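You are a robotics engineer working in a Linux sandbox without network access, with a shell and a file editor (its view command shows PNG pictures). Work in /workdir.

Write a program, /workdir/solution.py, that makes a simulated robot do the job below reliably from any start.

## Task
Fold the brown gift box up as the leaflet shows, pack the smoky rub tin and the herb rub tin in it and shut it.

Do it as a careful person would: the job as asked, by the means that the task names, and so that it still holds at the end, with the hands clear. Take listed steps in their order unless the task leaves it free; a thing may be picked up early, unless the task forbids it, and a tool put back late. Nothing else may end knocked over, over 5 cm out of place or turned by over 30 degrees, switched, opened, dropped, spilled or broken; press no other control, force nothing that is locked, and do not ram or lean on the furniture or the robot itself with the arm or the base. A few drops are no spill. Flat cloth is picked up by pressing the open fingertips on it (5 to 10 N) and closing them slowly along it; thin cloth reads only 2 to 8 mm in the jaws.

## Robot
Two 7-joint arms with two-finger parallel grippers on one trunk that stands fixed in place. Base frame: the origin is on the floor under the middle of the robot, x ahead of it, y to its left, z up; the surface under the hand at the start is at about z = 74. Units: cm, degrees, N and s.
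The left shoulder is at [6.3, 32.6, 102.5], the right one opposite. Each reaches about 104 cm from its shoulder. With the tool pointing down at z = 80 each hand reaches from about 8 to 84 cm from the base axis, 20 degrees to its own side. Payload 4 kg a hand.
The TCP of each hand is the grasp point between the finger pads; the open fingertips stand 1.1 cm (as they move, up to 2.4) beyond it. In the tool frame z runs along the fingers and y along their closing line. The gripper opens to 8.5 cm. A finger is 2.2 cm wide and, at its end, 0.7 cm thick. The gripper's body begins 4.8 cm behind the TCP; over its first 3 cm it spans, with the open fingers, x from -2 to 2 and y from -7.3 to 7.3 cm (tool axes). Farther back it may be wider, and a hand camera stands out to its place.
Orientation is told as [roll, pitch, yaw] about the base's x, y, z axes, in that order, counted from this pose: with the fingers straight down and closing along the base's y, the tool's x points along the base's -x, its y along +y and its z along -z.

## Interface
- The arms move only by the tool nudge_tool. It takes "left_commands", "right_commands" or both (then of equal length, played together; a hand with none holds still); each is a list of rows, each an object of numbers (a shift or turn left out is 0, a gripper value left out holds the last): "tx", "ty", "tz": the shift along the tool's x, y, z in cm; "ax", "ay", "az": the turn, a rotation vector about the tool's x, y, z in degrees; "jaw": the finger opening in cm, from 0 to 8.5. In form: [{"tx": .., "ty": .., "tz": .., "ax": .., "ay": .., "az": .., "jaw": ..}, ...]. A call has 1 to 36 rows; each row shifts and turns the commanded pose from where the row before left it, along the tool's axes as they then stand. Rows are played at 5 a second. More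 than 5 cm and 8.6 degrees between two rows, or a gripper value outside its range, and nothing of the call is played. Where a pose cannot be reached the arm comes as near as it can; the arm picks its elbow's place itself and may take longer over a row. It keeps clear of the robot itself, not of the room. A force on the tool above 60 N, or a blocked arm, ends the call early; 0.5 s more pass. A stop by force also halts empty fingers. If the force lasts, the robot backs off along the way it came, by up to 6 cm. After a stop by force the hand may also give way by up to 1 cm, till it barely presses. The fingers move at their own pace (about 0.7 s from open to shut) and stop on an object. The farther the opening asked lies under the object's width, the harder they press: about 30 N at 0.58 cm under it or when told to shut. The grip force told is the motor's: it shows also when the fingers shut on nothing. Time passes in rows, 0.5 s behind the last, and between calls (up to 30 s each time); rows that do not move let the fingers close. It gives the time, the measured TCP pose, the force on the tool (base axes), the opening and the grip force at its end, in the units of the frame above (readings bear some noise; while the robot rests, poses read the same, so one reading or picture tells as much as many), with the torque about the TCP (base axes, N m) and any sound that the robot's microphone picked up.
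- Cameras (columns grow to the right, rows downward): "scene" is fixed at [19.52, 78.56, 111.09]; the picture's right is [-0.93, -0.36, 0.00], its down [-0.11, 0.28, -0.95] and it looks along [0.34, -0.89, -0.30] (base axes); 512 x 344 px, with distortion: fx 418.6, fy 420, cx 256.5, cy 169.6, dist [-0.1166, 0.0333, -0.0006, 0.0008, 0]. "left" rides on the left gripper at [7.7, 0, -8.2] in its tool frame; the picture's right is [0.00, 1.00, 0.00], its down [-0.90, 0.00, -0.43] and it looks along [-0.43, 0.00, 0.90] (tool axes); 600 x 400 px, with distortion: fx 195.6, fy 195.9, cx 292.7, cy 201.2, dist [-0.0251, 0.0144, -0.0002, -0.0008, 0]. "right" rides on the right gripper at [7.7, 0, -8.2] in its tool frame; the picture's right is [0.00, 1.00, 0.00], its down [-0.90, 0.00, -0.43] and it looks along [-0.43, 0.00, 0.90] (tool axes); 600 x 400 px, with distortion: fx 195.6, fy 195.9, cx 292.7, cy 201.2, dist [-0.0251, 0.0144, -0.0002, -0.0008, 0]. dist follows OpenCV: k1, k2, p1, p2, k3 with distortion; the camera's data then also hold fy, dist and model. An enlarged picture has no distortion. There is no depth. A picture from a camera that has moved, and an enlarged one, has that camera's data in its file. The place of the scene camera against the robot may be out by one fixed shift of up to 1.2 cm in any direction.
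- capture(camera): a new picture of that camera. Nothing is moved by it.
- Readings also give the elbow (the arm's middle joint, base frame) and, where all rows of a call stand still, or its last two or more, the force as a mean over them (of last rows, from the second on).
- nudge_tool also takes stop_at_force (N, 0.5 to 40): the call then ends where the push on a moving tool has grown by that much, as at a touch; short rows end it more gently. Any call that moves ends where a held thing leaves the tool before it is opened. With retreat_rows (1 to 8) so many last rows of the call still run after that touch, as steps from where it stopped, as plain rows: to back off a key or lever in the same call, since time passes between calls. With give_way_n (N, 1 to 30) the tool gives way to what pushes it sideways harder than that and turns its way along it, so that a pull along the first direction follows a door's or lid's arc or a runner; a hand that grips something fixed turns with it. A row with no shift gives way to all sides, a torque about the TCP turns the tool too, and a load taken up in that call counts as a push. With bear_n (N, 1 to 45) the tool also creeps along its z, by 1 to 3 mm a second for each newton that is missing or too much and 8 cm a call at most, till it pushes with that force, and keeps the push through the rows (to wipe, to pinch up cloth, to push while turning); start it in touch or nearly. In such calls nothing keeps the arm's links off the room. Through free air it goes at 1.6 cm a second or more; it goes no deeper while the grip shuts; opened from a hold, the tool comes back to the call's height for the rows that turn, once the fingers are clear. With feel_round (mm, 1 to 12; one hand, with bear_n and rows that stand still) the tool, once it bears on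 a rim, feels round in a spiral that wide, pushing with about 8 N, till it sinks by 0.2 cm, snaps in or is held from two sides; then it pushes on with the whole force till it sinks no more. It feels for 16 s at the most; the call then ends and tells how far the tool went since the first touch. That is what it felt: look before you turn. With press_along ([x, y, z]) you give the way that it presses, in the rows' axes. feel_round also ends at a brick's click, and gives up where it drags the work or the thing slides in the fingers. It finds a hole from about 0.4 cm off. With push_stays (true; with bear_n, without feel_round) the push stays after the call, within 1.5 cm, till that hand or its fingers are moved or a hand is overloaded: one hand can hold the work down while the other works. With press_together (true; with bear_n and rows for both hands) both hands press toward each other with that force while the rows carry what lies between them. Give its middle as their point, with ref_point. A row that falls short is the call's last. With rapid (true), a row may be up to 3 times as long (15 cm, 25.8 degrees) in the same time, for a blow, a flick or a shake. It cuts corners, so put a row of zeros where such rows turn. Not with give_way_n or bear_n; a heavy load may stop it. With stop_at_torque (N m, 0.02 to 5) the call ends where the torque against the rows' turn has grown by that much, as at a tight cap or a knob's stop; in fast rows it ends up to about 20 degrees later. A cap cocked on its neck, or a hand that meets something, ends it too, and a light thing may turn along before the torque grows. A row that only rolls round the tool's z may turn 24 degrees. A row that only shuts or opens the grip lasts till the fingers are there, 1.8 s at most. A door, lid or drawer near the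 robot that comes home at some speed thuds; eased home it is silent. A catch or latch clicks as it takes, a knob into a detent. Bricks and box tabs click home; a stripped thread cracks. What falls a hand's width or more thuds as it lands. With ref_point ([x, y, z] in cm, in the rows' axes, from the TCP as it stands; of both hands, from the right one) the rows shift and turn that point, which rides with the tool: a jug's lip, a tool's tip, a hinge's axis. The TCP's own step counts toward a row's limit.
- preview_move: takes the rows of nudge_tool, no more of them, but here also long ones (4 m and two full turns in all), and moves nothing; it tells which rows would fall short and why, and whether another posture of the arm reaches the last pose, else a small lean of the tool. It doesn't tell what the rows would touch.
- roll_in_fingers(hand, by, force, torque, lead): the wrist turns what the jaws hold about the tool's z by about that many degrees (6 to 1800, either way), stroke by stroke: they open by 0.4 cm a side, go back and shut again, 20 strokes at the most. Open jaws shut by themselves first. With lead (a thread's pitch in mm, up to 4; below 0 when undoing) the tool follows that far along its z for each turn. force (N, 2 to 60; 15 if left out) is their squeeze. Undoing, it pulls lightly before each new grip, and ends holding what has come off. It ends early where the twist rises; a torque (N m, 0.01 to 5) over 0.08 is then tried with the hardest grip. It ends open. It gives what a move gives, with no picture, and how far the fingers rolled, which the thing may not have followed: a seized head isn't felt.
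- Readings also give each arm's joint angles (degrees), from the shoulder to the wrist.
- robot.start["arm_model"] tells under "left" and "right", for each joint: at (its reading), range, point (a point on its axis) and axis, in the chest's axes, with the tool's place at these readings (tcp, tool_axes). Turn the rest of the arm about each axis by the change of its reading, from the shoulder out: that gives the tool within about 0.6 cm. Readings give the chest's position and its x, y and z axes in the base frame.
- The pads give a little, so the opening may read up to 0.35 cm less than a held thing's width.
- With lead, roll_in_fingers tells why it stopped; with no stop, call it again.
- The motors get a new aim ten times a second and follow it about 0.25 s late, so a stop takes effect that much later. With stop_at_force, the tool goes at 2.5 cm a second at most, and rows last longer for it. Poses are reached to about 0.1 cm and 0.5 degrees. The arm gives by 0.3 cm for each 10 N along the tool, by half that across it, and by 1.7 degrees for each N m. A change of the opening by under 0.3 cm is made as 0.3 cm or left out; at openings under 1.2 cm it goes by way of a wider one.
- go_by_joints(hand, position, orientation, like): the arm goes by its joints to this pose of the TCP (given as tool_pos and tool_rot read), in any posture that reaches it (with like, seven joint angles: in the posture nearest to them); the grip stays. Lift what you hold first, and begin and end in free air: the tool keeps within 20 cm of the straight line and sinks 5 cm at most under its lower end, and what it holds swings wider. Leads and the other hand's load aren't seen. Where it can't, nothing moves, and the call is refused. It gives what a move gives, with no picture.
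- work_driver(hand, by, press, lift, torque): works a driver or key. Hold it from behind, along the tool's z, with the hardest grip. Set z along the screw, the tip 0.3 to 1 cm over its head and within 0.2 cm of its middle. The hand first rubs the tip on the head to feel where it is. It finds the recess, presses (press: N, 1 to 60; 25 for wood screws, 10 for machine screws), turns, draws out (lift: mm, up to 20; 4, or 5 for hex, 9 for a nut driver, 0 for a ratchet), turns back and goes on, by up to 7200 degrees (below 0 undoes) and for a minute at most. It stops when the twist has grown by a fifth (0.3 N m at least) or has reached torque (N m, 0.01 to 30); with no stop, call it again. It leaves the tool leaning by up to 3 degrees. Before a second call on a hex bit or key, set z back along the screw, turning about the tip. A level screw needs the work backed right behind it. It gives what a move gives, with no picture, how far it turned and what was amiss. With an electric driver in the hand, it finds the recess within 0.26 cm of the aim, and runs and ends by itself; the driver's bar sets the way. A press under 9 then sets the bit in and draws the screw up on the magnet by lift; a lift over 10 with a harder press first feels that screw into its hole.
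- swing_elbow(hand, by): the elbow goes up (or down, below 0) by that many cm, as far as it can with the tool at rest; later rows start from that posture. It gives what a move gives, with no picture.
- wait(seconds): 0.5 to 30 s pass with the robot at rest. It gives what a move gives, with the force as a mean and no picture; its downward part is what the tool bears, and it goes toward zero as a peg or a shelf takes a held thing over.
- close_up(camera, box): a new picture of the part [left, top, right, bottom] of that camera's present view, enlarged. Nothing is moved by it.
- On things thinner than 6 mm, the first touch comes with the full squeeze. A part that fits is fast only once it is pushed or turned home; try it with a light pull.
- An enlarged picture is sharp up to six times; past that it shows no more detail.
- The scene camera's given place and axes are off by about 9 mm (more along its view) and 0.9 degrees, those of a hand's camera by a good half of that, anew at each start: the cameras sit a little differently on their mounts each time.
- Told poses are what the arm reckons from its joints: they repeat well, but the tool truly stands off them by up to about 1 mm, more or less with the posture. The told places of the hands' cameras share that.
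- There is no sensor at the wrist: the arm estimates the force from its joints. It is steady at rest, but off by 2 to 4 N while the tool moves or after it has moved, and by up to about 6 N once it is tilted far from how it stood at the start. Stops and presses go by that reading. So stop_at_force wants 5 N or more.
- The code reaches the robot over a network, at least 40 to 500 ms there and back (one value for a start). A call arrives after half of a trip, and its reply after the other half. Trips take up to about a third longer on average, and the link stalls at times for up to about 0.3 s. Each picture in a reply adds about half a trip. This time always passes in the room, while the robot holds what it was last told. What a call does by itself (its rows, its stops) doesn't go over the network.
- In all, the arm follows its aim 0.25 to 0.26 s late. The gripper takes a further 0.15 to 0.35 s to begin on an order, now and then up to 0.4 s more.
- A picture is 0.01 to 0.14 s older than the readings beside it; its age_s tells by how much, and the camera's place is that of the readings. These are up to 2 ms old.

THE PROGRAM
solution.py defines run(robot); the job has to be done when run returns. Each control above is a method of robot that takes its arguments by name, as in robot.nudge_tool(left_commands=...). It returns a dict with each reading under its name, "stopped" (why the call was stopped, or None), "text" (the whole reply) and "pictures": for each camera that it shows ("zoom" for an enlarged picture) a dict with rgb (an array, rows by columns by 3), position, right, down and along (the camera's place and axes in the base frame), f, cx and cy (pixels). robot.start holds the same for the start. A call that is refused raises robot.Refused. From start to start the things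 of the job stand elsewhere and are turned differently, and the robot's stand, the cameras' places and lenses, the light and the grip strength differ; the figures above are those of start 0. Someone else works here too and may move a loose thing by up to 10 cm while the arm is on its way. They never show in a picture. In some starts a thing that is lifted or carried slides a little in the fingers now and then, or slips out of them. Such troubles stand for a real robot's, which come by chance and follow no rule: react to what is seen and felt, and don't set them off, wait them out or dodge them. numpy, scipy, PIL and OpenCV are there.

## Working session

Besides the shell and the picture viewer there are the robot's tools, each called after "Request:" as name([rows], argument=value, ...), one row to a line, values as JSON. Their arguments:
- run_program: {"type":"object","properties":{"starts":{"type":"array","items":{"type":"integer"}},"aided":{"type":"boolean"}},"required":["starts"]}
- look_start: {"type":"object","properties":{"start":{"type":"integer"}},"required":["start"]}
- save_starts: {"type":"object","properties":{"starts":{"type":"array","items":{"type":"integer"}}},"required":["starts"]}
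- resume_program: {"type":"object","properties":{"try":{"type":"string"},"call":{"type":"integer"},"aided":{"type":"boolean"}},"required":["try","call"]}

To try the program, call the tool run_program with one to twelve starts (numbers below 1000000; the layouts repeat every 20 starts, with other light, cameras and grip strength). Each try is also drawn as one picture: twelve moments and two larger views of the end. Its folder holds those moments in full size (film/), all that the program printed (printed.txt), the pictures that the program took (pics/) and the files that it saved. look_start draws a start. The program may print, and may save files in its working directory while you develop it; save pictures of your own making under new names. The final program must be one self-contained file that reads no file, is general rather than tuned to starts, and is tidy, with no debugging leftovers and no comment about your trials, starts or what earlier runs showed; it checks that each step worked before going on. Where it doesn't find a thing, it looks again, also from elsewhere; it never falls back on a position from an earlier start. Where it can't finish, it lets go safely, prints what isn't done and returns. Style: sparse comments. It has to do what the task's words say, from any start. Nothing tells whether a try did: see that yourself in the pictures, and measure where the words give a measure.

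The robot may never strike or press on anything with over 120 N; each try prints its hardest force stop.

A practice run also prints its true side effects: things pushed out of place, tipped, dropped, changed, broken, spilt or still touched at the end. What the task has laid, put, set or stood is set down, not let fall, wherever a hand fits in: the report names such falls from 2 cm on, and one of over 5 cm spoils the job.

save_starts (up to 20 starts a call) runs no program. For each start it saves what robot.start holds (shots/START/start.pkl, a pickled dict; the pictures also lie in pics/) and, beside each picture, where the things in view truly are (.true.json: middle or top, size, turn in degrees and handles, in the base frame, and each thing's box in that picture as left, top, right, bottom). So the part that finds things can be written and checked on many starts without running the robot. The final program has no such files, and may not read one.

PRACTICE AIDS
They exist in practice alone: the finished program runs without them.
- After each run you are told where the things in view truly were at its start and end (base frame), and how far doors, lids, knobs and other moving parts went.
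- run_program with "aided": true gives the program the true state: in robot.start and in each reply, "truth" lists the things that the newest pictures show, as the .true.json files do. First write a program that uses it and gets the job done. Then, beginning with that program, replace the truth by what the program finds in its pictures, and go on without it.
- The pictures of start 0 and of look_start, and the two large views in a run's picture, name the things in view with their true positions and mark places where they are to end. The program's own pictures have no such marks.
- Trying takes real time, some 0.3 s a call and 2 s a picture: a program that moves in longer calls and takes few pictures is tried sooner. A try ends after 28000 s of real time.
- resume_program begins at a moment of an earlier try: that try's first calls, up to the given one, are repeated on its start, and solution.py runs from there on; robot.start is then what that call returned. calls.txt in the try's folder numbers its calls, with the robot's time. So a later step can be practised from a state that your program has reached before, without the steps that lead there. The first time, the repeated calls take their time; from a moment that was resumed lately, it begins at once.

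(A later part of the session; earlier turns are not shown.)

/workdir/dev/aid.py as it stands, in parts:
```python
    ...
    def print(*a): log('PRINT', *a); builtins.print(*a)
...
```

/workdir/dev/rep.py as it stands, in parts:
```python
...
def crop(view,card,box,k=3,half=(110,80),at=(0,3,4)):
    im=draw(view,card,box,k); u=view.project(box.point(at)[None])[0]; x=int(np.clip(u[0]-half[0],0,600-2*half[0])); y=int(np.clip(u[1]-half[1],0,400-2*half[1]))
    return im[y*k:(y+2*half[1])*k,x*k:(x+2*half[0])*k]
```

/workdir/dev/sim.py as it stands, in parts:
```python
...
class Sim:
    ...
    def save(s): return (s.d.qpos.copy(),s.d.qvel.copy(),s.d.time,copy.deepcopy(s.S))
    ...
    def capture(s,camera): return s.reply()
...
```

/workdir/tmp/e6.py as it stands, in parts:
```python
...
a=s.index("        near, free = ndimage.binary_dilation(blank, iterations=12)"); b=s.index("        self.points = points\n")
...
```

```bash
cd /workdir && for n in 185 193; do cut -c1-200 runs/042_start$n/log.txt | grep -vE '^(beardown[2-8]|taketin|settin)' | head -70; echo; done
```

```text
== survey 6 26s err -0.06 -0.03 -0.5 
   errors [ 0.36 -0.26 -0.06 -0.38 -0.17 -0.08] [-0.28 -0.03 -0.59 -0.71 -0.37 -0.23]
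   plan right -1 -30 1 [ 44  -4 348] [ 48  -2 270] [ 46 -21 315] right
== look q0.71 0cpu 70s err -0.05 -0.02 -0.5 
   check 0.48 0.2 0
liftfronwall1 88s  L:F-5,8,36 w0.00 e1.6 R:w3.97 
      tips [0.6 2.6 0.4] [ 2.5 -9.8  0.3] [  3  53 -25 102 -17  42  35] [ 46  37 -19 124  46  22   4]
liftfronwall2 91s  L:e1.6 R:F-19,-4,12 w4.52 e1.2 
      tips [0.6 2.5 0.4] [ 2.4 -8.4  0.3] [  3  53 -25 101 -17  42  35] [ 41  39 -23 120  43  26   9]
liftfronwall3 96s FW=7 box(35.7,3.8,-0.1) -72 t0 L:e1.6 R:F3,1,3 w4.09 
      tips [0.6 2.5 0.4] [ 2.3 -9.4  0.3] [  3  53 -25 101 -17  42  35] [ 46  38 -19 123  46  22   4]
liftfronwall4 100s FW=56 L:e1.6 R:F-4,-1,0 
      tips [0.6 2.6 0.4] [ 2.4 -6.1  3.6] [  3  53 -25 101 -17  42  35] [ 36  36 -27 117  39  32  15]
liftfronwall5 102s FW=76 L:e1.6 
      tips [0.6 2.5 0.4] [ 2.3 -4.3  2.6] [  3  53 -25 101 -17  42  35] [ 35  39 -27 114  40  32  17]
liftfronwall6 105s FW=83 L:e1.6 R:F3,1,1 w0.32 
      tips [0.6 2.5 0.4] [ 2.4 -5.3  2.1] [  3  53 -25 101 -16  42  35] [ 38  38 -24 117  42  29  13]
liftfronwall7 107s  L:F-2,0,2 
      tips [-2.8  8.1 11.9] [ 2.3 -5.3  2.1] [ -3  42 -25  93 -15  63  33] [ 38  38 -25 117  42  30  13]
carr1 118s FW=70 box(44.3,-4.0,-0.1) -12 t0 
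      tips [-9.  40.8 26.1] [ 2.4 -5.8  2. ]
over1 124s  
      tips [-9.  40.8 26.1] [ 2.4 -5.8  2.1]
drophand1 126s FW=65 R:w2.99 
drophand2 128s  
== look q0.69 1cpu 135s err -0.08 0.01 0.3 
   check 0.66 0.0 0
takehand1 152s  R:w4.00 
      tips [-7.3 33.2 26.1] [ 2.5 -6.4  1.6]
takehand2 154s FW=76 R:w0.29 
      tips [-7.3 33.3 26.1] [ 2.6 -5.6  1.8]
clamflatlid1 160s FW=37 box(44.1,-4.2,5.8) -11 t9 L:w8.03 
      in lid: depth -11.46 off 1.46 slant -9 grip 0 17 [47.1 11.  82.2] [48.6 18.1 83.4]
      tips [-2.6 31.5 12.3] [ 2.5 -6.7  5.9]
clamflatlid2 163s  
      in lid: depth 0.34 off -0.20 slant -9 grip 0 17 [47.1 11.  82.1] [48.5 18.1 83.3]
      tips [-2.7 20.1  8.7] [ 2.5 -6.7  5.9]
clamflatlid3 165s L=10 FW=31 BW=4 TF=2 box(44.1,-4.1,5.0) -11 t2 L:w0.32 
      in lid: depth 1.81 off -0.06 slant -1 grip 17 17 [47.1 11.1 81.4] [48.5 18.  83.5]
      tips [-2.7 18.6  8.2] [ 2.5 -6.7  5.9]
clamflatlid4 167s L=24 FW=88 BW=13 box(44.2,-4.4,0.8) -11 t8 L:F1,6,2 
      in lid: depth 1.71 off -0.01 slant -0 grip 17 17 [46.8  9.  81.2] [47.8 14.1 86.4]
      tips [-2.8 16.   9.5] [ 2.6 -5.4  2. ]
foldbackwall1 172s L=19 FW=82 BW=69 TF=-2 box(44.1,-4.3,0.1) -11 t2 [[-2.75, 6.97, 13.9, 2]] 
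      in lid: depth 1.80 off 0.01 slant 1 grip 17 17 [45.4  2.5 84.7] [45.5  2.6 92. ]
foldbackwall2 175s L=-2 FW=60 BW=110 TF=-11 box(44.1,-4.3,-0.1) -11 t0 L:F-1,1,14 w0.61 e1.0 [[-2.78, 0.58, 13.13, 14]] 
      in lid: depth 1.74 off 0.46 slant 8 grip 21 18 [44.4 -2.5 84.1] [44.1 -4.3 91.2]
foldbackwall3 177s RBE=-8 LBE=-8 L=-38 BW=141 TF=-7 L:F-2,-2,23 e1.7 [[-2.73, -1.19, 11.55, 23]] 
      in lid: depth 1.70 off 0.29 slant 5 grip 19 17 [44.1 -4.5 82.4] [43.8 -5.9 89.7]
beardown1 179s RBE=-18 LBE=-18 L=-43 BW=146 L:w0.49 e1.9 [[-2.72, -1.36, 11.21, 27]] 
beardown9 190s  L:F-9,-1,42 e2.7 [[-2.58, -1.5, 9.11, 42]] 
wait 205s  L:F-6,0,36 e2.7 
foldbackwall1 210s RBE=-45 LBE=-45 L=-19 FW=78 BW=85 TF=1 box(44.1,-4.1,0.3) -11 t4 L:F1,-1,1 [[-2.67, 8.0, 13.49, 1]] 
      in lid: depth 2.31 off -0.03 slant 0 grip 17 18 [45.4  2.8 85. ] [45.9  5.3 91.9]
foldbackwall2 212s L=-27 FW=75 BW=91 box(44.3,-4.2,-0.1) -12 t0 L:w2.99 [[-3.21, 8.05, 13.38, 2]] 
      in lid: depth 1.77 off 0.58 slant -5 grip 0 18 [45.7  2.9 84.2] [46.4  5.9 90.8]
foldbackwall3 214s L=-29 [[-3.2, 11.18, 21.92, 1]] 
      in lid: depth -7.36 off 1.69 slant -6 grip 0 17 [45.7  2.9 84.1] [46.4  6.1 90.7]
drophand1 216s FW=65 R:w2.99 
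drophand2 218s  
== look q0.56 3cpu 228s err -0.02 -0.01 0.1 
   tin smoky 2 None [59.  26.8 75.2]
   tin herb 2 None [ 34.3 -27.8  75.2]
   check 0.47 0.0 0
takehand1 246s  R:w3.97 
      tips [-7.4 33.2 26.2] [ 2.6 -6.5  1.5]
takehand2 248s FW=76 R:w0.29 
      tips [-7.3 33.4 26.2] [ 2.6 -5.5  1.6]
carr1 253s FW=70 box(48.0,-2.2,-0.1) -90 t0 
      tips [-32.   -4.   26.2] [ 2.5 -5.7  1.6]

== survey 6 25s err -0.00 0.11 0.2 
   errors [ 0.07  0.15 -0.41 -0.    0.45  0.56] [ 0.06  0.59  0.04 -0.25  0.06  0.23]
   tin herb 6 [0.3 0.3] [ 29.2 -41.2  75.2]
   plan left 1 15 1 [ 40   4 192] [ 48  -2 270] [ 46 -15 315] right
   tin herb 6 [0.3 0.3] [ 29.2 -41.2  75.2]
   tin herb 6 [0.3 0.3] [ 29.2 -41.2  75.2]
== look q0.69 0cpu 64s err 0.01 0.08 0.2 
   tin herb 2 None [ 29.2 -41.2  75.2]
   tin herb 2 None [ 29.2 -41.2  75.2]
== look q0.69 0cpu 89s err 0.01 0.09 0.2 
   tin smoky 2 [-0.  -0.3] [33.1 17.1 75.2]
   tin herb 2 None [ 34.9 -43.9  75.2]
   check 0.53 0.2 0
liftfronwall1 104s  L:w3.96 R:F-6,-6,42 w0.00 e1.6 
      tips [-2.5 -9.9  0.3] [-0.5  2.7  0.4] [ 22  37 -15 123  19  17 110] [-10  55 -43 121  14   5 154]
liftfronwall2 108s  L:F-6,18,10 w4.32 e1.4 R:e1.6 
      tips [-2.4 -8.4  0.2] [-0.5  2.7  0.4] [ 25  38 -14 119  18  21 108] [-10  55 -43 121  14   5 154]
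liftfronwall3 112s FW=8 L:F0,-1,1 w4.01 R:e1.6 
      tips [-2.5 -9.1  0.3] [-0.5  2.7  0.4] [ 23  37 -14 123  17  17 111] [-10  55 -43 121  14   5 154]
liftfronwall4 116s FW=60 R:e1.6 
      tips [-2.4 -5.7  3.6] [-0.5  2.7  0.4] [ 25  35 -17 116  15  27 109] [-10  55 -43 121  14   5 154]
liftfronwall5 118s FW=79 L:F0,5,0 R:e1.6 
      tips [-2.5 -3.9  2.6] [-0.5  2.7  0.4] [ 27  37 -16 113  15  26 108] [-10  55 -43 121  14   5 154]
liftfronwall6 121s FW=84 L:F-2,2,6 w0.29 R:e1.6 
      tips [-2.5 -5.3  2.2] [-0.5  2.7  0.4] [ 26  36 -16 116  16  24 108] [-10  55 -43 121  14   5 154]
liftfronwall7 122s  R:F-2,1,-3 
      tips [-2.4 -5.4  2.2] [ 1.2  8.8 11.6] [ 26  36 -16 116  16  24 108] [-31  43 -61 120  12  26 155]
carr1 129s FW=70 box(40.0,3.9,-0.1) -168 t0 
      tips [-2.6 -5.8  2. ] [ 3.9 37.7 25.9]
over1 135s  
      tips [-2.5 -5.9  2.1] [ 4.  37.7 25.9]
drophand1 137s FW=65 L:F0,-1,-2 w3.00 
drophand2 139s  
== look q0.64 1cpu 146s err -0.10 0.05 -0.2 
   check 0.63 0.0 0
takehand1 160s  L:w4.01 
      tips [-2.7 -6.2  1.6] [ 3.2 34.1 26. ]
takehand2 162s FW=76 L:w0.29 
      tips [-2.6 -5.5  1.8] [ 3.3 34.2 25.9]
clamflatlid1 168s FW=36 box(40.1,4.0,5.8) -169 t9 R:w8.09 
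      in lid: depth -11.55 off -1.36 slant 9 grip 28 0 [ 43.1 -11.1  82.2] [ 44.6 -18.3  83.4]
      tips [-2.5 -6.7  5.9] [ 2.6 31.5 12.2]
clamflatlid2 170s  
      in lid: depth 0.30 off 0.43 slant 9 grip 28 0 [ 43.  -11.1  82.1] [ 44.5 -18.3  83.3]
      tips [-2.6 -6.7  5.9] [ 2.7 20.1  8.4]
clamflatlid3 172s FW=30 TF=2 BW=4 L=11 box(40.0,3.9,4.9) -169 t1 R:w0.31 
      in lid: depth 1.74 off 0.05 slant 1 grip 28 28 [ 43.1 -11.2  81.2] [ 44.5 -18.1  83.3]
      tips [-2.6 -6.7  5.8] [ 2.7 18.5  8.1]
clamflatlid4 174s FW=88 BW=14 L=25 box(40.0,4.3,0.6) -168 t7 L:F-2,5,2 R:F2,-6,0 
      in lid: depth 1.71 off 0.00 slant -0 grip 27 28 [42.8 -9.2 80.9] [ 43.8 -14.3  86.2]
      tips [-2.7 -5.3  1.9] [ 3.  16.   9.2]
foldbackwall1 179s FW=80 TF=-1 BW=73 L=16 box(40.0,4.1,0.0) -169 t0 [[2.81, 6.88, 13.68, 1]] 
      in lid: depth 1.72 off -0.03 slant -1 grip 28 28 [41.3 -2.6 84.4] [41.4 -2.7 91.8]
foldbackwall2 182s FW=60 BW=128 L=-30 R:F0,1,10 [[2.84, 0.62, 12.66, 10]] 
      in lid: depth 1.66 off -0.11 slant -1 grip 28 28 [40.2  3.  83.4] [40.   3.9 90.7]
foldbackwall3 184s LBE=-11 TF=-6 BW=143 L=-40 RBE=-11 L:F-1,3,7 R:F-5,1,27 w0.43 e1.6 [[2.85, -1.09, 11.46, 27]] 
      in lid: depth 1.74 off -0.24 slant -4 grip 28 30 [39.9  4.4 82.3] [39.7  5.7 89.6]
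beardown1 185s LBE=-22 BW=148 L=-46 RBE=-22 R:F-5,2,32 e1.8 [[2.87, -1.22, 11.14, 32]] 
beardown9 195s  R:e2.0 [[2.78, -1.24, 9.58, 34]] 
wait 209s  R:e1.8 
foldbackwall1 215s LBE=-45 FW=77 TF=0 BW=86 L=-19 RBE=-45 box(40.0,3.9,0.1) -169 t2 L:F-5,-1,-1 R:F4,1,-1 [[2.67, 7.98, 13.24, -1]] 
      in lid: depth 2.28 off -0.03 slant 0 grip 28 28 [41.4 -3.  84.7] [41.9 -5.5 91.6]
foldbackwall2 216s FW=75 BW=92 L=-28 box(40.1,4.0,0.0) -168 t0 R:w3.00 [[3.06, 8.11, 13.21, -1]] 
      in lid: depth 1.73 off -0.47 slant 5 grip 28 0 [41.6 -3.  84.1] [42.2 -6.1 90.8]
foldbackwall3 218s L=-30 [[3.14, 11.22, 21.7, 0]] 
      in lid: depth -7.21 off -1.63 slant 7 grip 28 0 [41.5 -3.  84.1] [42.2 -6.3 90.7]
drophand1 220s FW=65 L:w3.00 
drophand2 221s  
== look q0.55 2cpu 230s err -0.02 0.02 -0.2 
   tin herb 2 None [ 34.9 -43.9  75.2]
```

```bash
cd /workdir; python3 - <<'EOF'
from PIL import Image, ImageDraw
import glob
fs=sorted(glob.glob('runs/041_start193/film/*.png')); print(fs, Image.open(fs[0]).size)
W,H=Image.open(fs[0]).size
out=Image.new('RGB',(4*320,2*300))
for i,f in enumerate(fs[4:]):
    im=Image.open(f).convert('RGB').crop((int(W*.25),0,W,H)).resize((320,300)); ImageDraw.Draw(im).text((3,3),f[-12:],fill='yellow'); out.paste(im,(i%4*320,i//4*300))
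out.save('tmp/a.png')
EOF
cat > solution.py <<'EOF'
import numpy as np
def run(robot):
    for k,v in robot.start.items():
        if k.startswith(('left','right','t','stop')) and k not in('text','truth'): print(k,v)
    robot.close_up(camera='scene', box=[100,100,400,344])
    robot.capture(camera='left'); robot.capture(camera='right')
EOF
```

```text
['runs/041_start193/film/00_0s.png', 'runs/041_start193/film/01_51s.png', 'runs/041_start193/film/02_76s.png', 'runs/041_start193/film/03_112s.png', 'runs/041_start193/film/04_145s.png', 'runs/041_start193/film/05_223s.png', 'runs/041_start193/film/06_282s.png', 'runs/041_start193/film/07_404s.png', 'runs/041_start193/film/08_508s.png', 'runs/041_start193/film/09_702s.png', 'runs/041_start193/film/10_829s.png', 'runs/041_start193/film/11_929s.png'] (640, 400)
```

View /workdir/tmp/a.png

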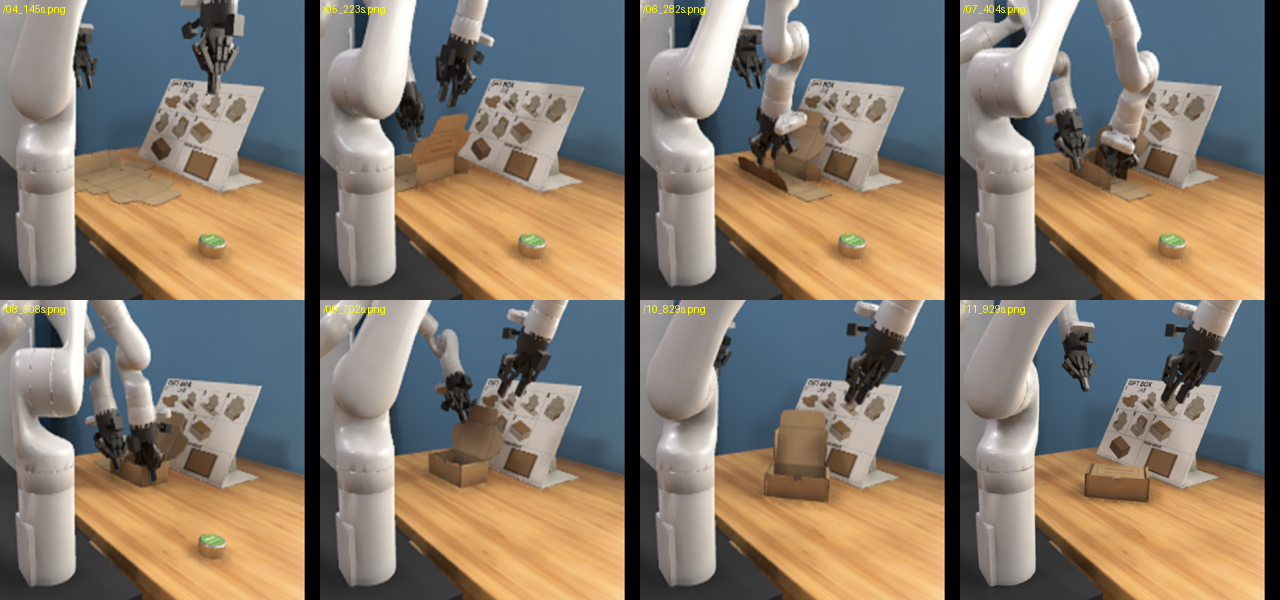

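Request:
resume_program(try="041_start185", call=35, aided=true)

```text
start 185: the program ran to its end; ended at 92 s after 3 calls; force stops 0; side effects: gift is still touched; gift front is still touched; picture: runs/043_start185/film.png
truly, at the start (base frame, cm): brown gift box middle [35.3, 3.8, 74.1], turned -72.0 degrees; smoky rub tin middle [34.3, 26.9, 75.2], turned 145.0 degrees; brown gift box inside top [35.7, 3.9, 74.3], turned -72.0 degrees; herb rub tin middle [34.3, -27.8, 75.2], turned 106.0 degrees; brown gift box right inner wall middle [40.5, -12.6, 74.1], turned to -0.0 degrees (shut 90.0, open 0.0); brown gift box right wall top middle [39.6, -9.7, 74.1], turned to -0.0 degrees (shut 90.0, open 0.0); brown gift box right outer wall middle [38.6, -6.8, 74.1], turned to -0.0 degrees (shut 90.0, open 0.0); brown gift box left lid wing middle [47.5, 17.3, 74.1], turned to 0.0 degrees (shut 90.0, open 0.0); brown gift box right back ear middle [45.8, -3.6, 74.1], turned to 0.0 degrees (shut 90.0, open 0.0); brown gift box left back ear middle [39.6, 15.9, 74.1], turned to 0.0 degrees (shut 90.0, open 0.0); brown gift box right front ear middle [31.0, -8.3, 74.1], turned to -0.0 degrees (shut 90.0, open 0.0); brown gift box left inner wall middle [30.1, 20.2, 74.1], turned to -0.0 degrees (shut 90.0, open 0.0); brown gift box right lid wing middle [53.0, -0.2, 74.1], turned to 0.0 degrees (shut 90.0, open 0.0); brown gift box left wall top middle [31.0, 17.3, 74.1], turned to -0.0 degrees (shut 90.0, open 0.0); brown gift box left outer wall middle [31.9, 14.4, 74.1], turned to -0.0 degrees (shut 90.0, open 0.0); brown gift box lid middle [50.2, 8.5, 74.1], turned to -0.0 degrees (shut 90.0, open 0.0)
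truly, at the end (base frame, cm): brown gift box middle [35.4, 3.8, 74.1], turned -72.0 degrees; smoky rub tin middle [59.0, 26.9, 75.2], turned 145.0 degrees; brown gift box inside top [35.8, 3.9, 74.3], turned -72.0 degrees; herb rub tin middle [34.3, -27.8, 75.2], turned 106.0 degrees; brown gift box front wall middle [27.9, 1.4, 74.2], turned to 0.1 degrees (shut 90.0, open 0.0); brown gift box back wall middle [42.9, 6.2, 74.1], turned to 0.0 degrees (shut 90.0, open 0.0); brown gift box right front ear middle [31.1, -8.3, 74.2], turned to 0.0 degrees (shut 90.0, open 0.0); brown gift box left back ear middle [39.7, 15.9, 74.1], turned to 0.0 degrees (shut 90.0, open 0.0); brown gift box right back ear middle [45.9, -3.6, 74.1], turned to 0.0 degrees (shut 90.0, open 0.0); brown gift box left outer wall middle [32.0, 14.4, 74.1], turned to 0.0 degrees (shut 90.0, open 0.0); brown gift box right outer wall middle [38.7, -6.8, 74.1], turned to 0.0 degrees (shut 90.0, open 0.0); brown gift box lid middle [50.3, 8.5, 74.2], turned to -0.0 degrees (shut 90.0, open 0.0); brown gift box left front ear middle [24.9, 11.2, 74.2], turned to 0.0 degrees (shut 90.0, open 0.0); brown gift box right wall top middle [39.7, -9.7, 74.2], turned to -0.0 degrees (shut 90.0, open 0.0); brown gift box left lid wing middle [47.6, 17.3, 74.2], turned to -0.0 degrees (shut 90.0, open 0.0); brown gift box right lid wing middle [53.1, -0.2, 74.2], turned to -0.0 degrees (shut 90.0, open 0.0)
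truly, parts that move: brown gift box right inner wall turns from 90 (shut) to 0 (open) degrees: -0 at the start, -0 to -0 on the way, -0 at the end; brown gift box right wall top turns from 90 (shut) to 0 (open) degrees: -0 at the start, -0 to -0 on the way, -0 at the end; brown gift box right outer wall turns from 90 (shut) to 0 (open) degrees: -0 at the start, -0 to -0 on the way, 0 at the end; brown gift box left lid wing turns from 90 (shut) to 0 (open) degrees: 0 at the start, 0 to 0 on the way, -0 at the end; brown gift box right back ear turns from 90 (shut) to 0 (open) degrees: 0 at the start, 0 to 0 on the way, 0 at the end; brown gift box left back ear turns from 90 (shut) to 0 (open) degrees: 0 at the start, 0 to 0 on the way, 0 at the end; brown gift box right front ear turns from 90 (shut) to 0 (open) degrees: -0 at the start, -0 to -0 on the way, 0 at the end; brown gift box left inner wall turns from 90 (shut) to 0 (open) degrees: -0 at the start, -0 to -0 on the way, -0 at the end
stopped None
t 90.2
left_tool_pos [38.79, 4.97, 76.35]
left_tool_rot [33.5, 0.2, 137.3]
left_ft_force [-3.7, 5.4, 36.5]
left_moment [0.21, -0.11, -0.05]
left_grip_width 0.0
left_grasp_force 17.8
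left_joint angles [2.9, 53.2, -25.2, 101.3, -16.4, 42.6, 35.2]
left_elbow [39.51, 31.89, 127.89]
right_tool_pos [28.02, -1.07, 76.39]
right_tool_rot [4.0, -0.2, -72.1]
right_ft_force [-17.3, -3.7, 12.3]
right_moment [-0.32, 0.86, 0.08]
right_grip_width 4.47
right_grasp_force 10.9
right_joint angles [40.8, 39.4, -23.1, 120.1, 42.3, 26.0, 10.5]
right_elbow [26.5, -16.1, 135.09]
right joints allow a turn about the tool's z of [280.0, -190.0]
```

Request:
resume_program(try="041_start185", call=36, aided=false)

```text
start 185: the program ran to its end; ended at 93 s after 3 calls; force stops 1, the hardest at 60 N; side effects: gift is still touched; picture: runs/044_start185/film.png
truly, at the start (base frame, cm): brown gift box middle [35.3, 3.8, 74.1], turned -72.0 degrees; smoky rub tin middle [34.3, 26.9, 75.2], turned 145.0 degrees; brown gift box inside top [35.7, 3.9, 74.3], turned -72.0 degrees; herb rub tin middle [34.3, -27.8, 75.2], turned 106.0 degrees; brown gift box right inner wall middle [40.5, -12.6, 74.1], turned to -0.0 degrees (shut 90.0, open 0.0); brown gift box right wall top middle [39.6, -9.7, 74.1], turned to -0.0 degrees (shut 90.0, open 0.0); brown gift box right outer wall middle [38.6, -6.8, 74.1], turned to -0.0 degrees (shut 90.0, open 0.0); brown gift box left lid wing middle [47.5, 17.3, 74.1], turned to 0.0 degrees (shut 90.0, open 0.0); brown gift box right back ear middle [45.8, -3.6, 74.1], turned to 0.0 degrees (shut 90.0, open 0.0); brown gift box left back ear middle [39.6, 15.9, 74.1], turned to 0.0 degrees (shut 90.0, open 0.0); brown gift box right front ear middle [31.0, -8.3, 74.1], turned to -0.0 degrees (shut 90.0, open 0.0); brown gift box left inner wall middle [30.1, 20.2, 74.1], turned to -0.0 degrees (shut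 90.0, open 0.0); brown gift box right lid wing middle [53.0, -0.2, 74.1], turned to 0.0 degrees (shut 90.0, open 0.0); brown gift box left wall top middle [31.0, 17.3, 74.1], turned to -0.0 degrees (shut 90.0, open 0.0); brown gift box left outer wall middle [31.9, 14.4, 74.1], turned to -0.0 degrees (shut 90.0, open 0.0); brown gift box lid middle [50.2, 8.5, 74.1], turned to -0.0 degrees (shut 90.0, open 0.0)
truly, at the end (base frame, cm): brown gift box middle [35.8, 3.8, 74.1], turned -72.0 degrees; smoky rub tin middle [59.0, 26.9, 75.2], turned 145.0 degrees; brown gift box inside top [36.2, 3.9, 74.3], turned -72.0 degrees; herb rub tin middle [34.3, -27.8, 75.2], turned 106.0 degrees; brown gift box front wall middle [28.3, 1.3, 74.2], turned to 0.4 degrees (shut 90.0, open 0.0); brown gift box back wall middle [43.3, 6.3, 74.2], turned to 0.1 degrees (shut 90.0, open 0.0); brown gift box right front ear middle [31.7, -8.3, 74.2], turned to 0.0 degrees (shut 90.0, open 0.0); brown gift box left back ear middle [40.0, 16.0, 74.2], turned to 0.5 degrees (shut 90.0, open 0.0); brown gift box right back ear middle [46.4, -3.5, 74.2], turned to 0.0 degrees (shut 90.0, open 0.0); brown gift box left outer wall middle [32.3, 14.3, 74.2], turned to 0.6 degrees (shut 90.0, open 0.0); brown gift box right outer wall middle [39.3, -6.7, 74.2], turned to 0.2 degrees (shut 90.0, open 0.0); brown gift box lid middle [50.7, 8.7, 74.2], turned to -0.1 degrees (shut 90.0, open 0.0); brown gift box left front ear middle [25.2, 11.1, 74.2], turned to 0.0 degrees (shut 90.0, open 0.0); brown gift box right wall top middle [40.3, -9.7, 74.2], turned to -0.0 degrees (shut 90.0, open 0.0); brown gift box left lid wing middle [47.8, 17.5, 74.2], turned to -0.0 degrees (shut 90.0,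 open 0.0); brown gift box right lid wing middle [53.6, 0.0, 74.2], turned to -0.0 degrees (shut 90.0, open 0.0)
truly, parts that move: brown gift box right inner wall turns from 90 (shut) to 0 (open) degrees: -0 at the start, -0 to -0 on the way, -0 at the end; brown gift box right wall top turns from 90 (shut) to 0 (open) degrees: -0 at the start, -0 to -0 on the way, -0 at the end; brown gift box right outer wall turns from 90 (shut) to 0 (open) degrees: -0 at the start, -0 to 0.3 on the way, 0.2 at the end; brown gift box left lid wing turns from 90 (shut) to 0 (open) degrees: 0 at the start, 0 to 0 on the way, -0 at the end; brown gift box right back ear turns from 90 (shut) to 0 (open) degrees: 0 at the start, 0 to 0 on the way, 0 at the end; brown gift box left back ear turns from 90 (shut) to 0 (open) degrees: 0 at the start, 0 to 0.5 on the way, 0.5 at the end; brown gift box right front ear turns from 90 (shut) to 0 (open) degrees: -0 at the start, -0 to -0 on the way, 0 at the end; brown gift box left inner wall turns from 90 (shut) to 0 (open) degrees: -0 at the start, -0 to -0 on the way, -0 at the end
stopped stopped in row 3 (left hand): the force on the tool passed its limit at 60 N (the readings are from after the stop); the commanded pose is now the measured one
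t 91.6
left_tool_pos [39.04, 5.03, 76.51]
left_tool_rot [33.8, 0.3, 137.5]
left_ft_force [-1.8, 0.4, 8.7]
left_moment [0.15, -0.34, 0.04]
left_grip_width 0.0
left_grasp_force 0.0
left_joint angles [2.5, 53.1, -25.4, 101.2, -16.5, 42.9, 35.4]
left_elbow [39.51, 32.09, 127.89]
right_tool_pos [28.21, -1.12, 76.46]
right_tool_rot [4.3, -0.3, -72.1]
right_ft_force [1.8, 0.5, 4.0]
right_moment [-0.05, 0.24, 0.18]
right_grip_width 3.97
right_grasp_force 0.0
right_joint angles [41.1, 39.2, -22.7, 120.2, 42.5, 25.9, 10.2]
right_elbow [26.3, -16.1, 135.19]
right joints allow a turn about the tool's z of [280.0, -190.0]
stops so far 1, the hardest at 60 N
stopped in row 3 (left hand) the force on the tool passed its limit at 60 N (the readings are from after the stop); the commanded pose is now the measured one
```

```bash
cd /workdir && ls runs/043_start185/pics runs/043_start185/film; python3 - <<'EOF'
from PIL import Image
import glob
fs=sorted(glob.glob('runs/043_start185/pics/*.png'))[-3:]+[sorted(glob.glob('runs/043_start185/film/*.png'))[-1]]
out=Image.new('RGB',(1200,800))
for i,f in enumerate(fs): out.paste(Image.open(f).convert('RGB').resize((600,400)),(i%2*600,i//2*400))
out.save('tmp/a.png')
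EOF
```

```text
runs/043_start185/film:
00_0s.png
01_10s.png
02_22s.png
03_27s.png
04_41s.png
05_47s.png
06_59s.png
07_64s.png
08_69s.png
09_75s.png
10_90s.png
11_92s.png

runs/043_start185/pics:
050_zoom.json
050_zoom.png
051_left.json
051_left.png
052_right.json
052_right.png
```

View /workdir/tmp/a.png

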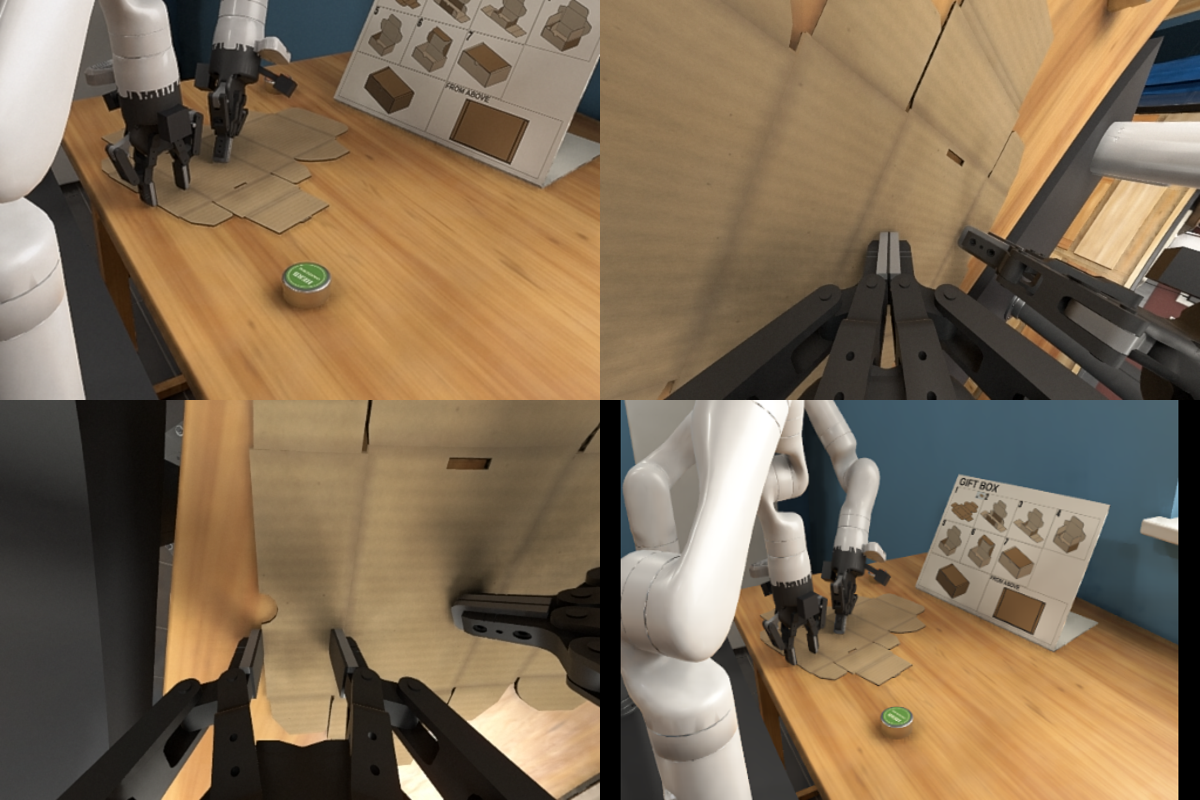

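```bash
cd /workdir && for d in runs/039_* runs/040_* runs/042_*; do echo -n "${d:5:3}/${d: -3} "; grep -E '^liftfronwall[1-5] ' $d/log.txt | head -5 | sed -E 's/liftfronwall//; s/ [0-9]+s / /; s/[LR]:e[0-9.]+//g; s/ [we][0-9.]+//g; s/[LR]:w[0-9.]+//g; s/ t0//; s/,-0.1\) -?[0-9]+/)/' | tr -s ' ' | tr '\n' '|'; echo; done
```

```text
039/140 1 R:F-4,-6,30 |2 L:F-9,17,9 |3 FW=6 box(45.3,10.8) L:F1,-1,0 |4 FW=55 L:F-2,5,4 |5 FW=77 |
039/141 1 R:F-6,-8,31 |2 box(51.2,0.0) L:F-11,16,7 |3 FW=10 L:F1,-2,2 |4 FW=56 L:F-5,7,4 |5 FW=78 |
039/142 1 R:F-6,-5,39 |2 L:F-10,17,11 |3 FW=8 L:F0,-1,4 |4 FW=61 L:F-1,5,1 |5 FW=80 |
039/143 1 L:F-5,8,25 |2 box(52.3,-11.5) R:F-4,-12,11 |3 FW=6 R:F2,4,4 |4 FW=53 R:F-2,-4,3 |5 FW=76 |
039/145 1 L:F-3,7,34 |2 R:F-18,-5,10 |3 FW=6 box(35.8,3.8) R:F4,2,3 |4 FW=54 R:F-5,-3,1 |5 FW=75 |
039/147 1 R:F-3,-4,37 |2 L:F-17,10,11 |3 FW=6 box(39.7,-11.0) L:F2,-1,4 |4 FW=52 L:F-8,4,4 |5 FW=75 |
039/154 1 L:F-8,0,39 |2 box(35.2,15.1) L:F0,-3,36 R:F-11,6,2 |3 FW=6 R:F1,-1,-1 |4 FW=52 R:F-6,7,4 |5 FW=75 |
039/155 1 box(56.6,11.7) L:F-3,1,3 R:F-4,-5,26 |2 box(57.1,11.5) L:F-13,11,12 |3 FW=5 L:F2,0,4 |4 FW=45 L:F-11,7,4 R:F2,-4,23 |5 FW=72 L:F-5,4,2 |
040/164 1 L:F-5,8,26 R:F-2,0,5 |2 R:F-14,-13,13 |3 FW=6 box(46.3,-3.6) R:F-1,4,3 |4 FW=52 R:F-7,-5,3 |5 FW=74 |
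040/166 1 R:F-7,-7,35 |2 L:F-7,17,10 |3 FW=7 L:F1,-3,3 |4 FW=58 L:F-1,5,2 |5 FW=79 |
040/168 1 L:F-2,5,39 |2 R:F-10,-17,9 |3 FW=7 R:F0,0,2 |4 FW=58 R:F-4,-5,2 |5 FW=78 |
040/169 1 R:F-5,-7,37 |2 L:F-1,21,9 |3 FW=7 L:F-1,-2,3 |4 FW=62 L:F1,4,-1 |5 FW=81 |
040/170 1 R:F-4,-5,33 |2 box(44.1,-10.3) L:F-13,7,8 |3 FW=7 L:F2,-1,3 |4 FW=52 L:F-9,2,5 R:F1,-4,30 |5 FW=74 L:F-3,1,2 |
040/171 1 R:F-6,-7,34 |2 L:F-34,4,13 |3 L:F1,1,1 |4 FW=38 box(42.5,-0.3) L:F-17,5,7 R:F2,-4,28 |5 FW=15 box(43.2,-0.4) L:F0,1,1 |
040/172 1 L:F-7,5,37 |2 R:F-7,-18,8 |3 FW=9 R:F0,2,0 |4 FW=57 |5 FW=81 |
040/173 1 R:F-6,-8,41 |2 L:F-6,19,10 |3 FW=8 L:F1,0,4 |4 FW=61 L:F-4,6,5 |5 FW=80 |
040/176 1 R:F-7,-4,30 |2 L:F11,12,6 |3 FW=8 L:F0,-2,6 |4 FW=59 L:F6,4,4 |5 FW=80 |
040/177 1 L:F-8,6,34 |2 box(44.3,4.9) L:F-3,3,29 R:F-15,-1,5 |3 FW=7 R:F0,0,-1 |4 FW=51 R:F-7,-1,2 |5 FW=74 |
040/178 
040/179 
042/185 1 L:F-5,8,36 |2 R:F-19,-4,12 |3 FW=7 box(35.7,3.8) R:F3,1,3 |4 FW=56 R:F-4,-1,0 |5 FW=76 |
042/193 1 R:F-6,-6,42 |2 L:F-6,18,10 |3 FW=8 L:F0,-1,1 |4 FW=60 |5 FW=79 L:F0,5,0 |
042/198 1 R:F-7,-8,30 |2 box(51.5,-3.7) L:F-13,4,10 R:F0,-6,26 |3 FW=5 L:F2,2,2 |4 FW=46 L:F-10,2,3 |5 FW=72 |
```

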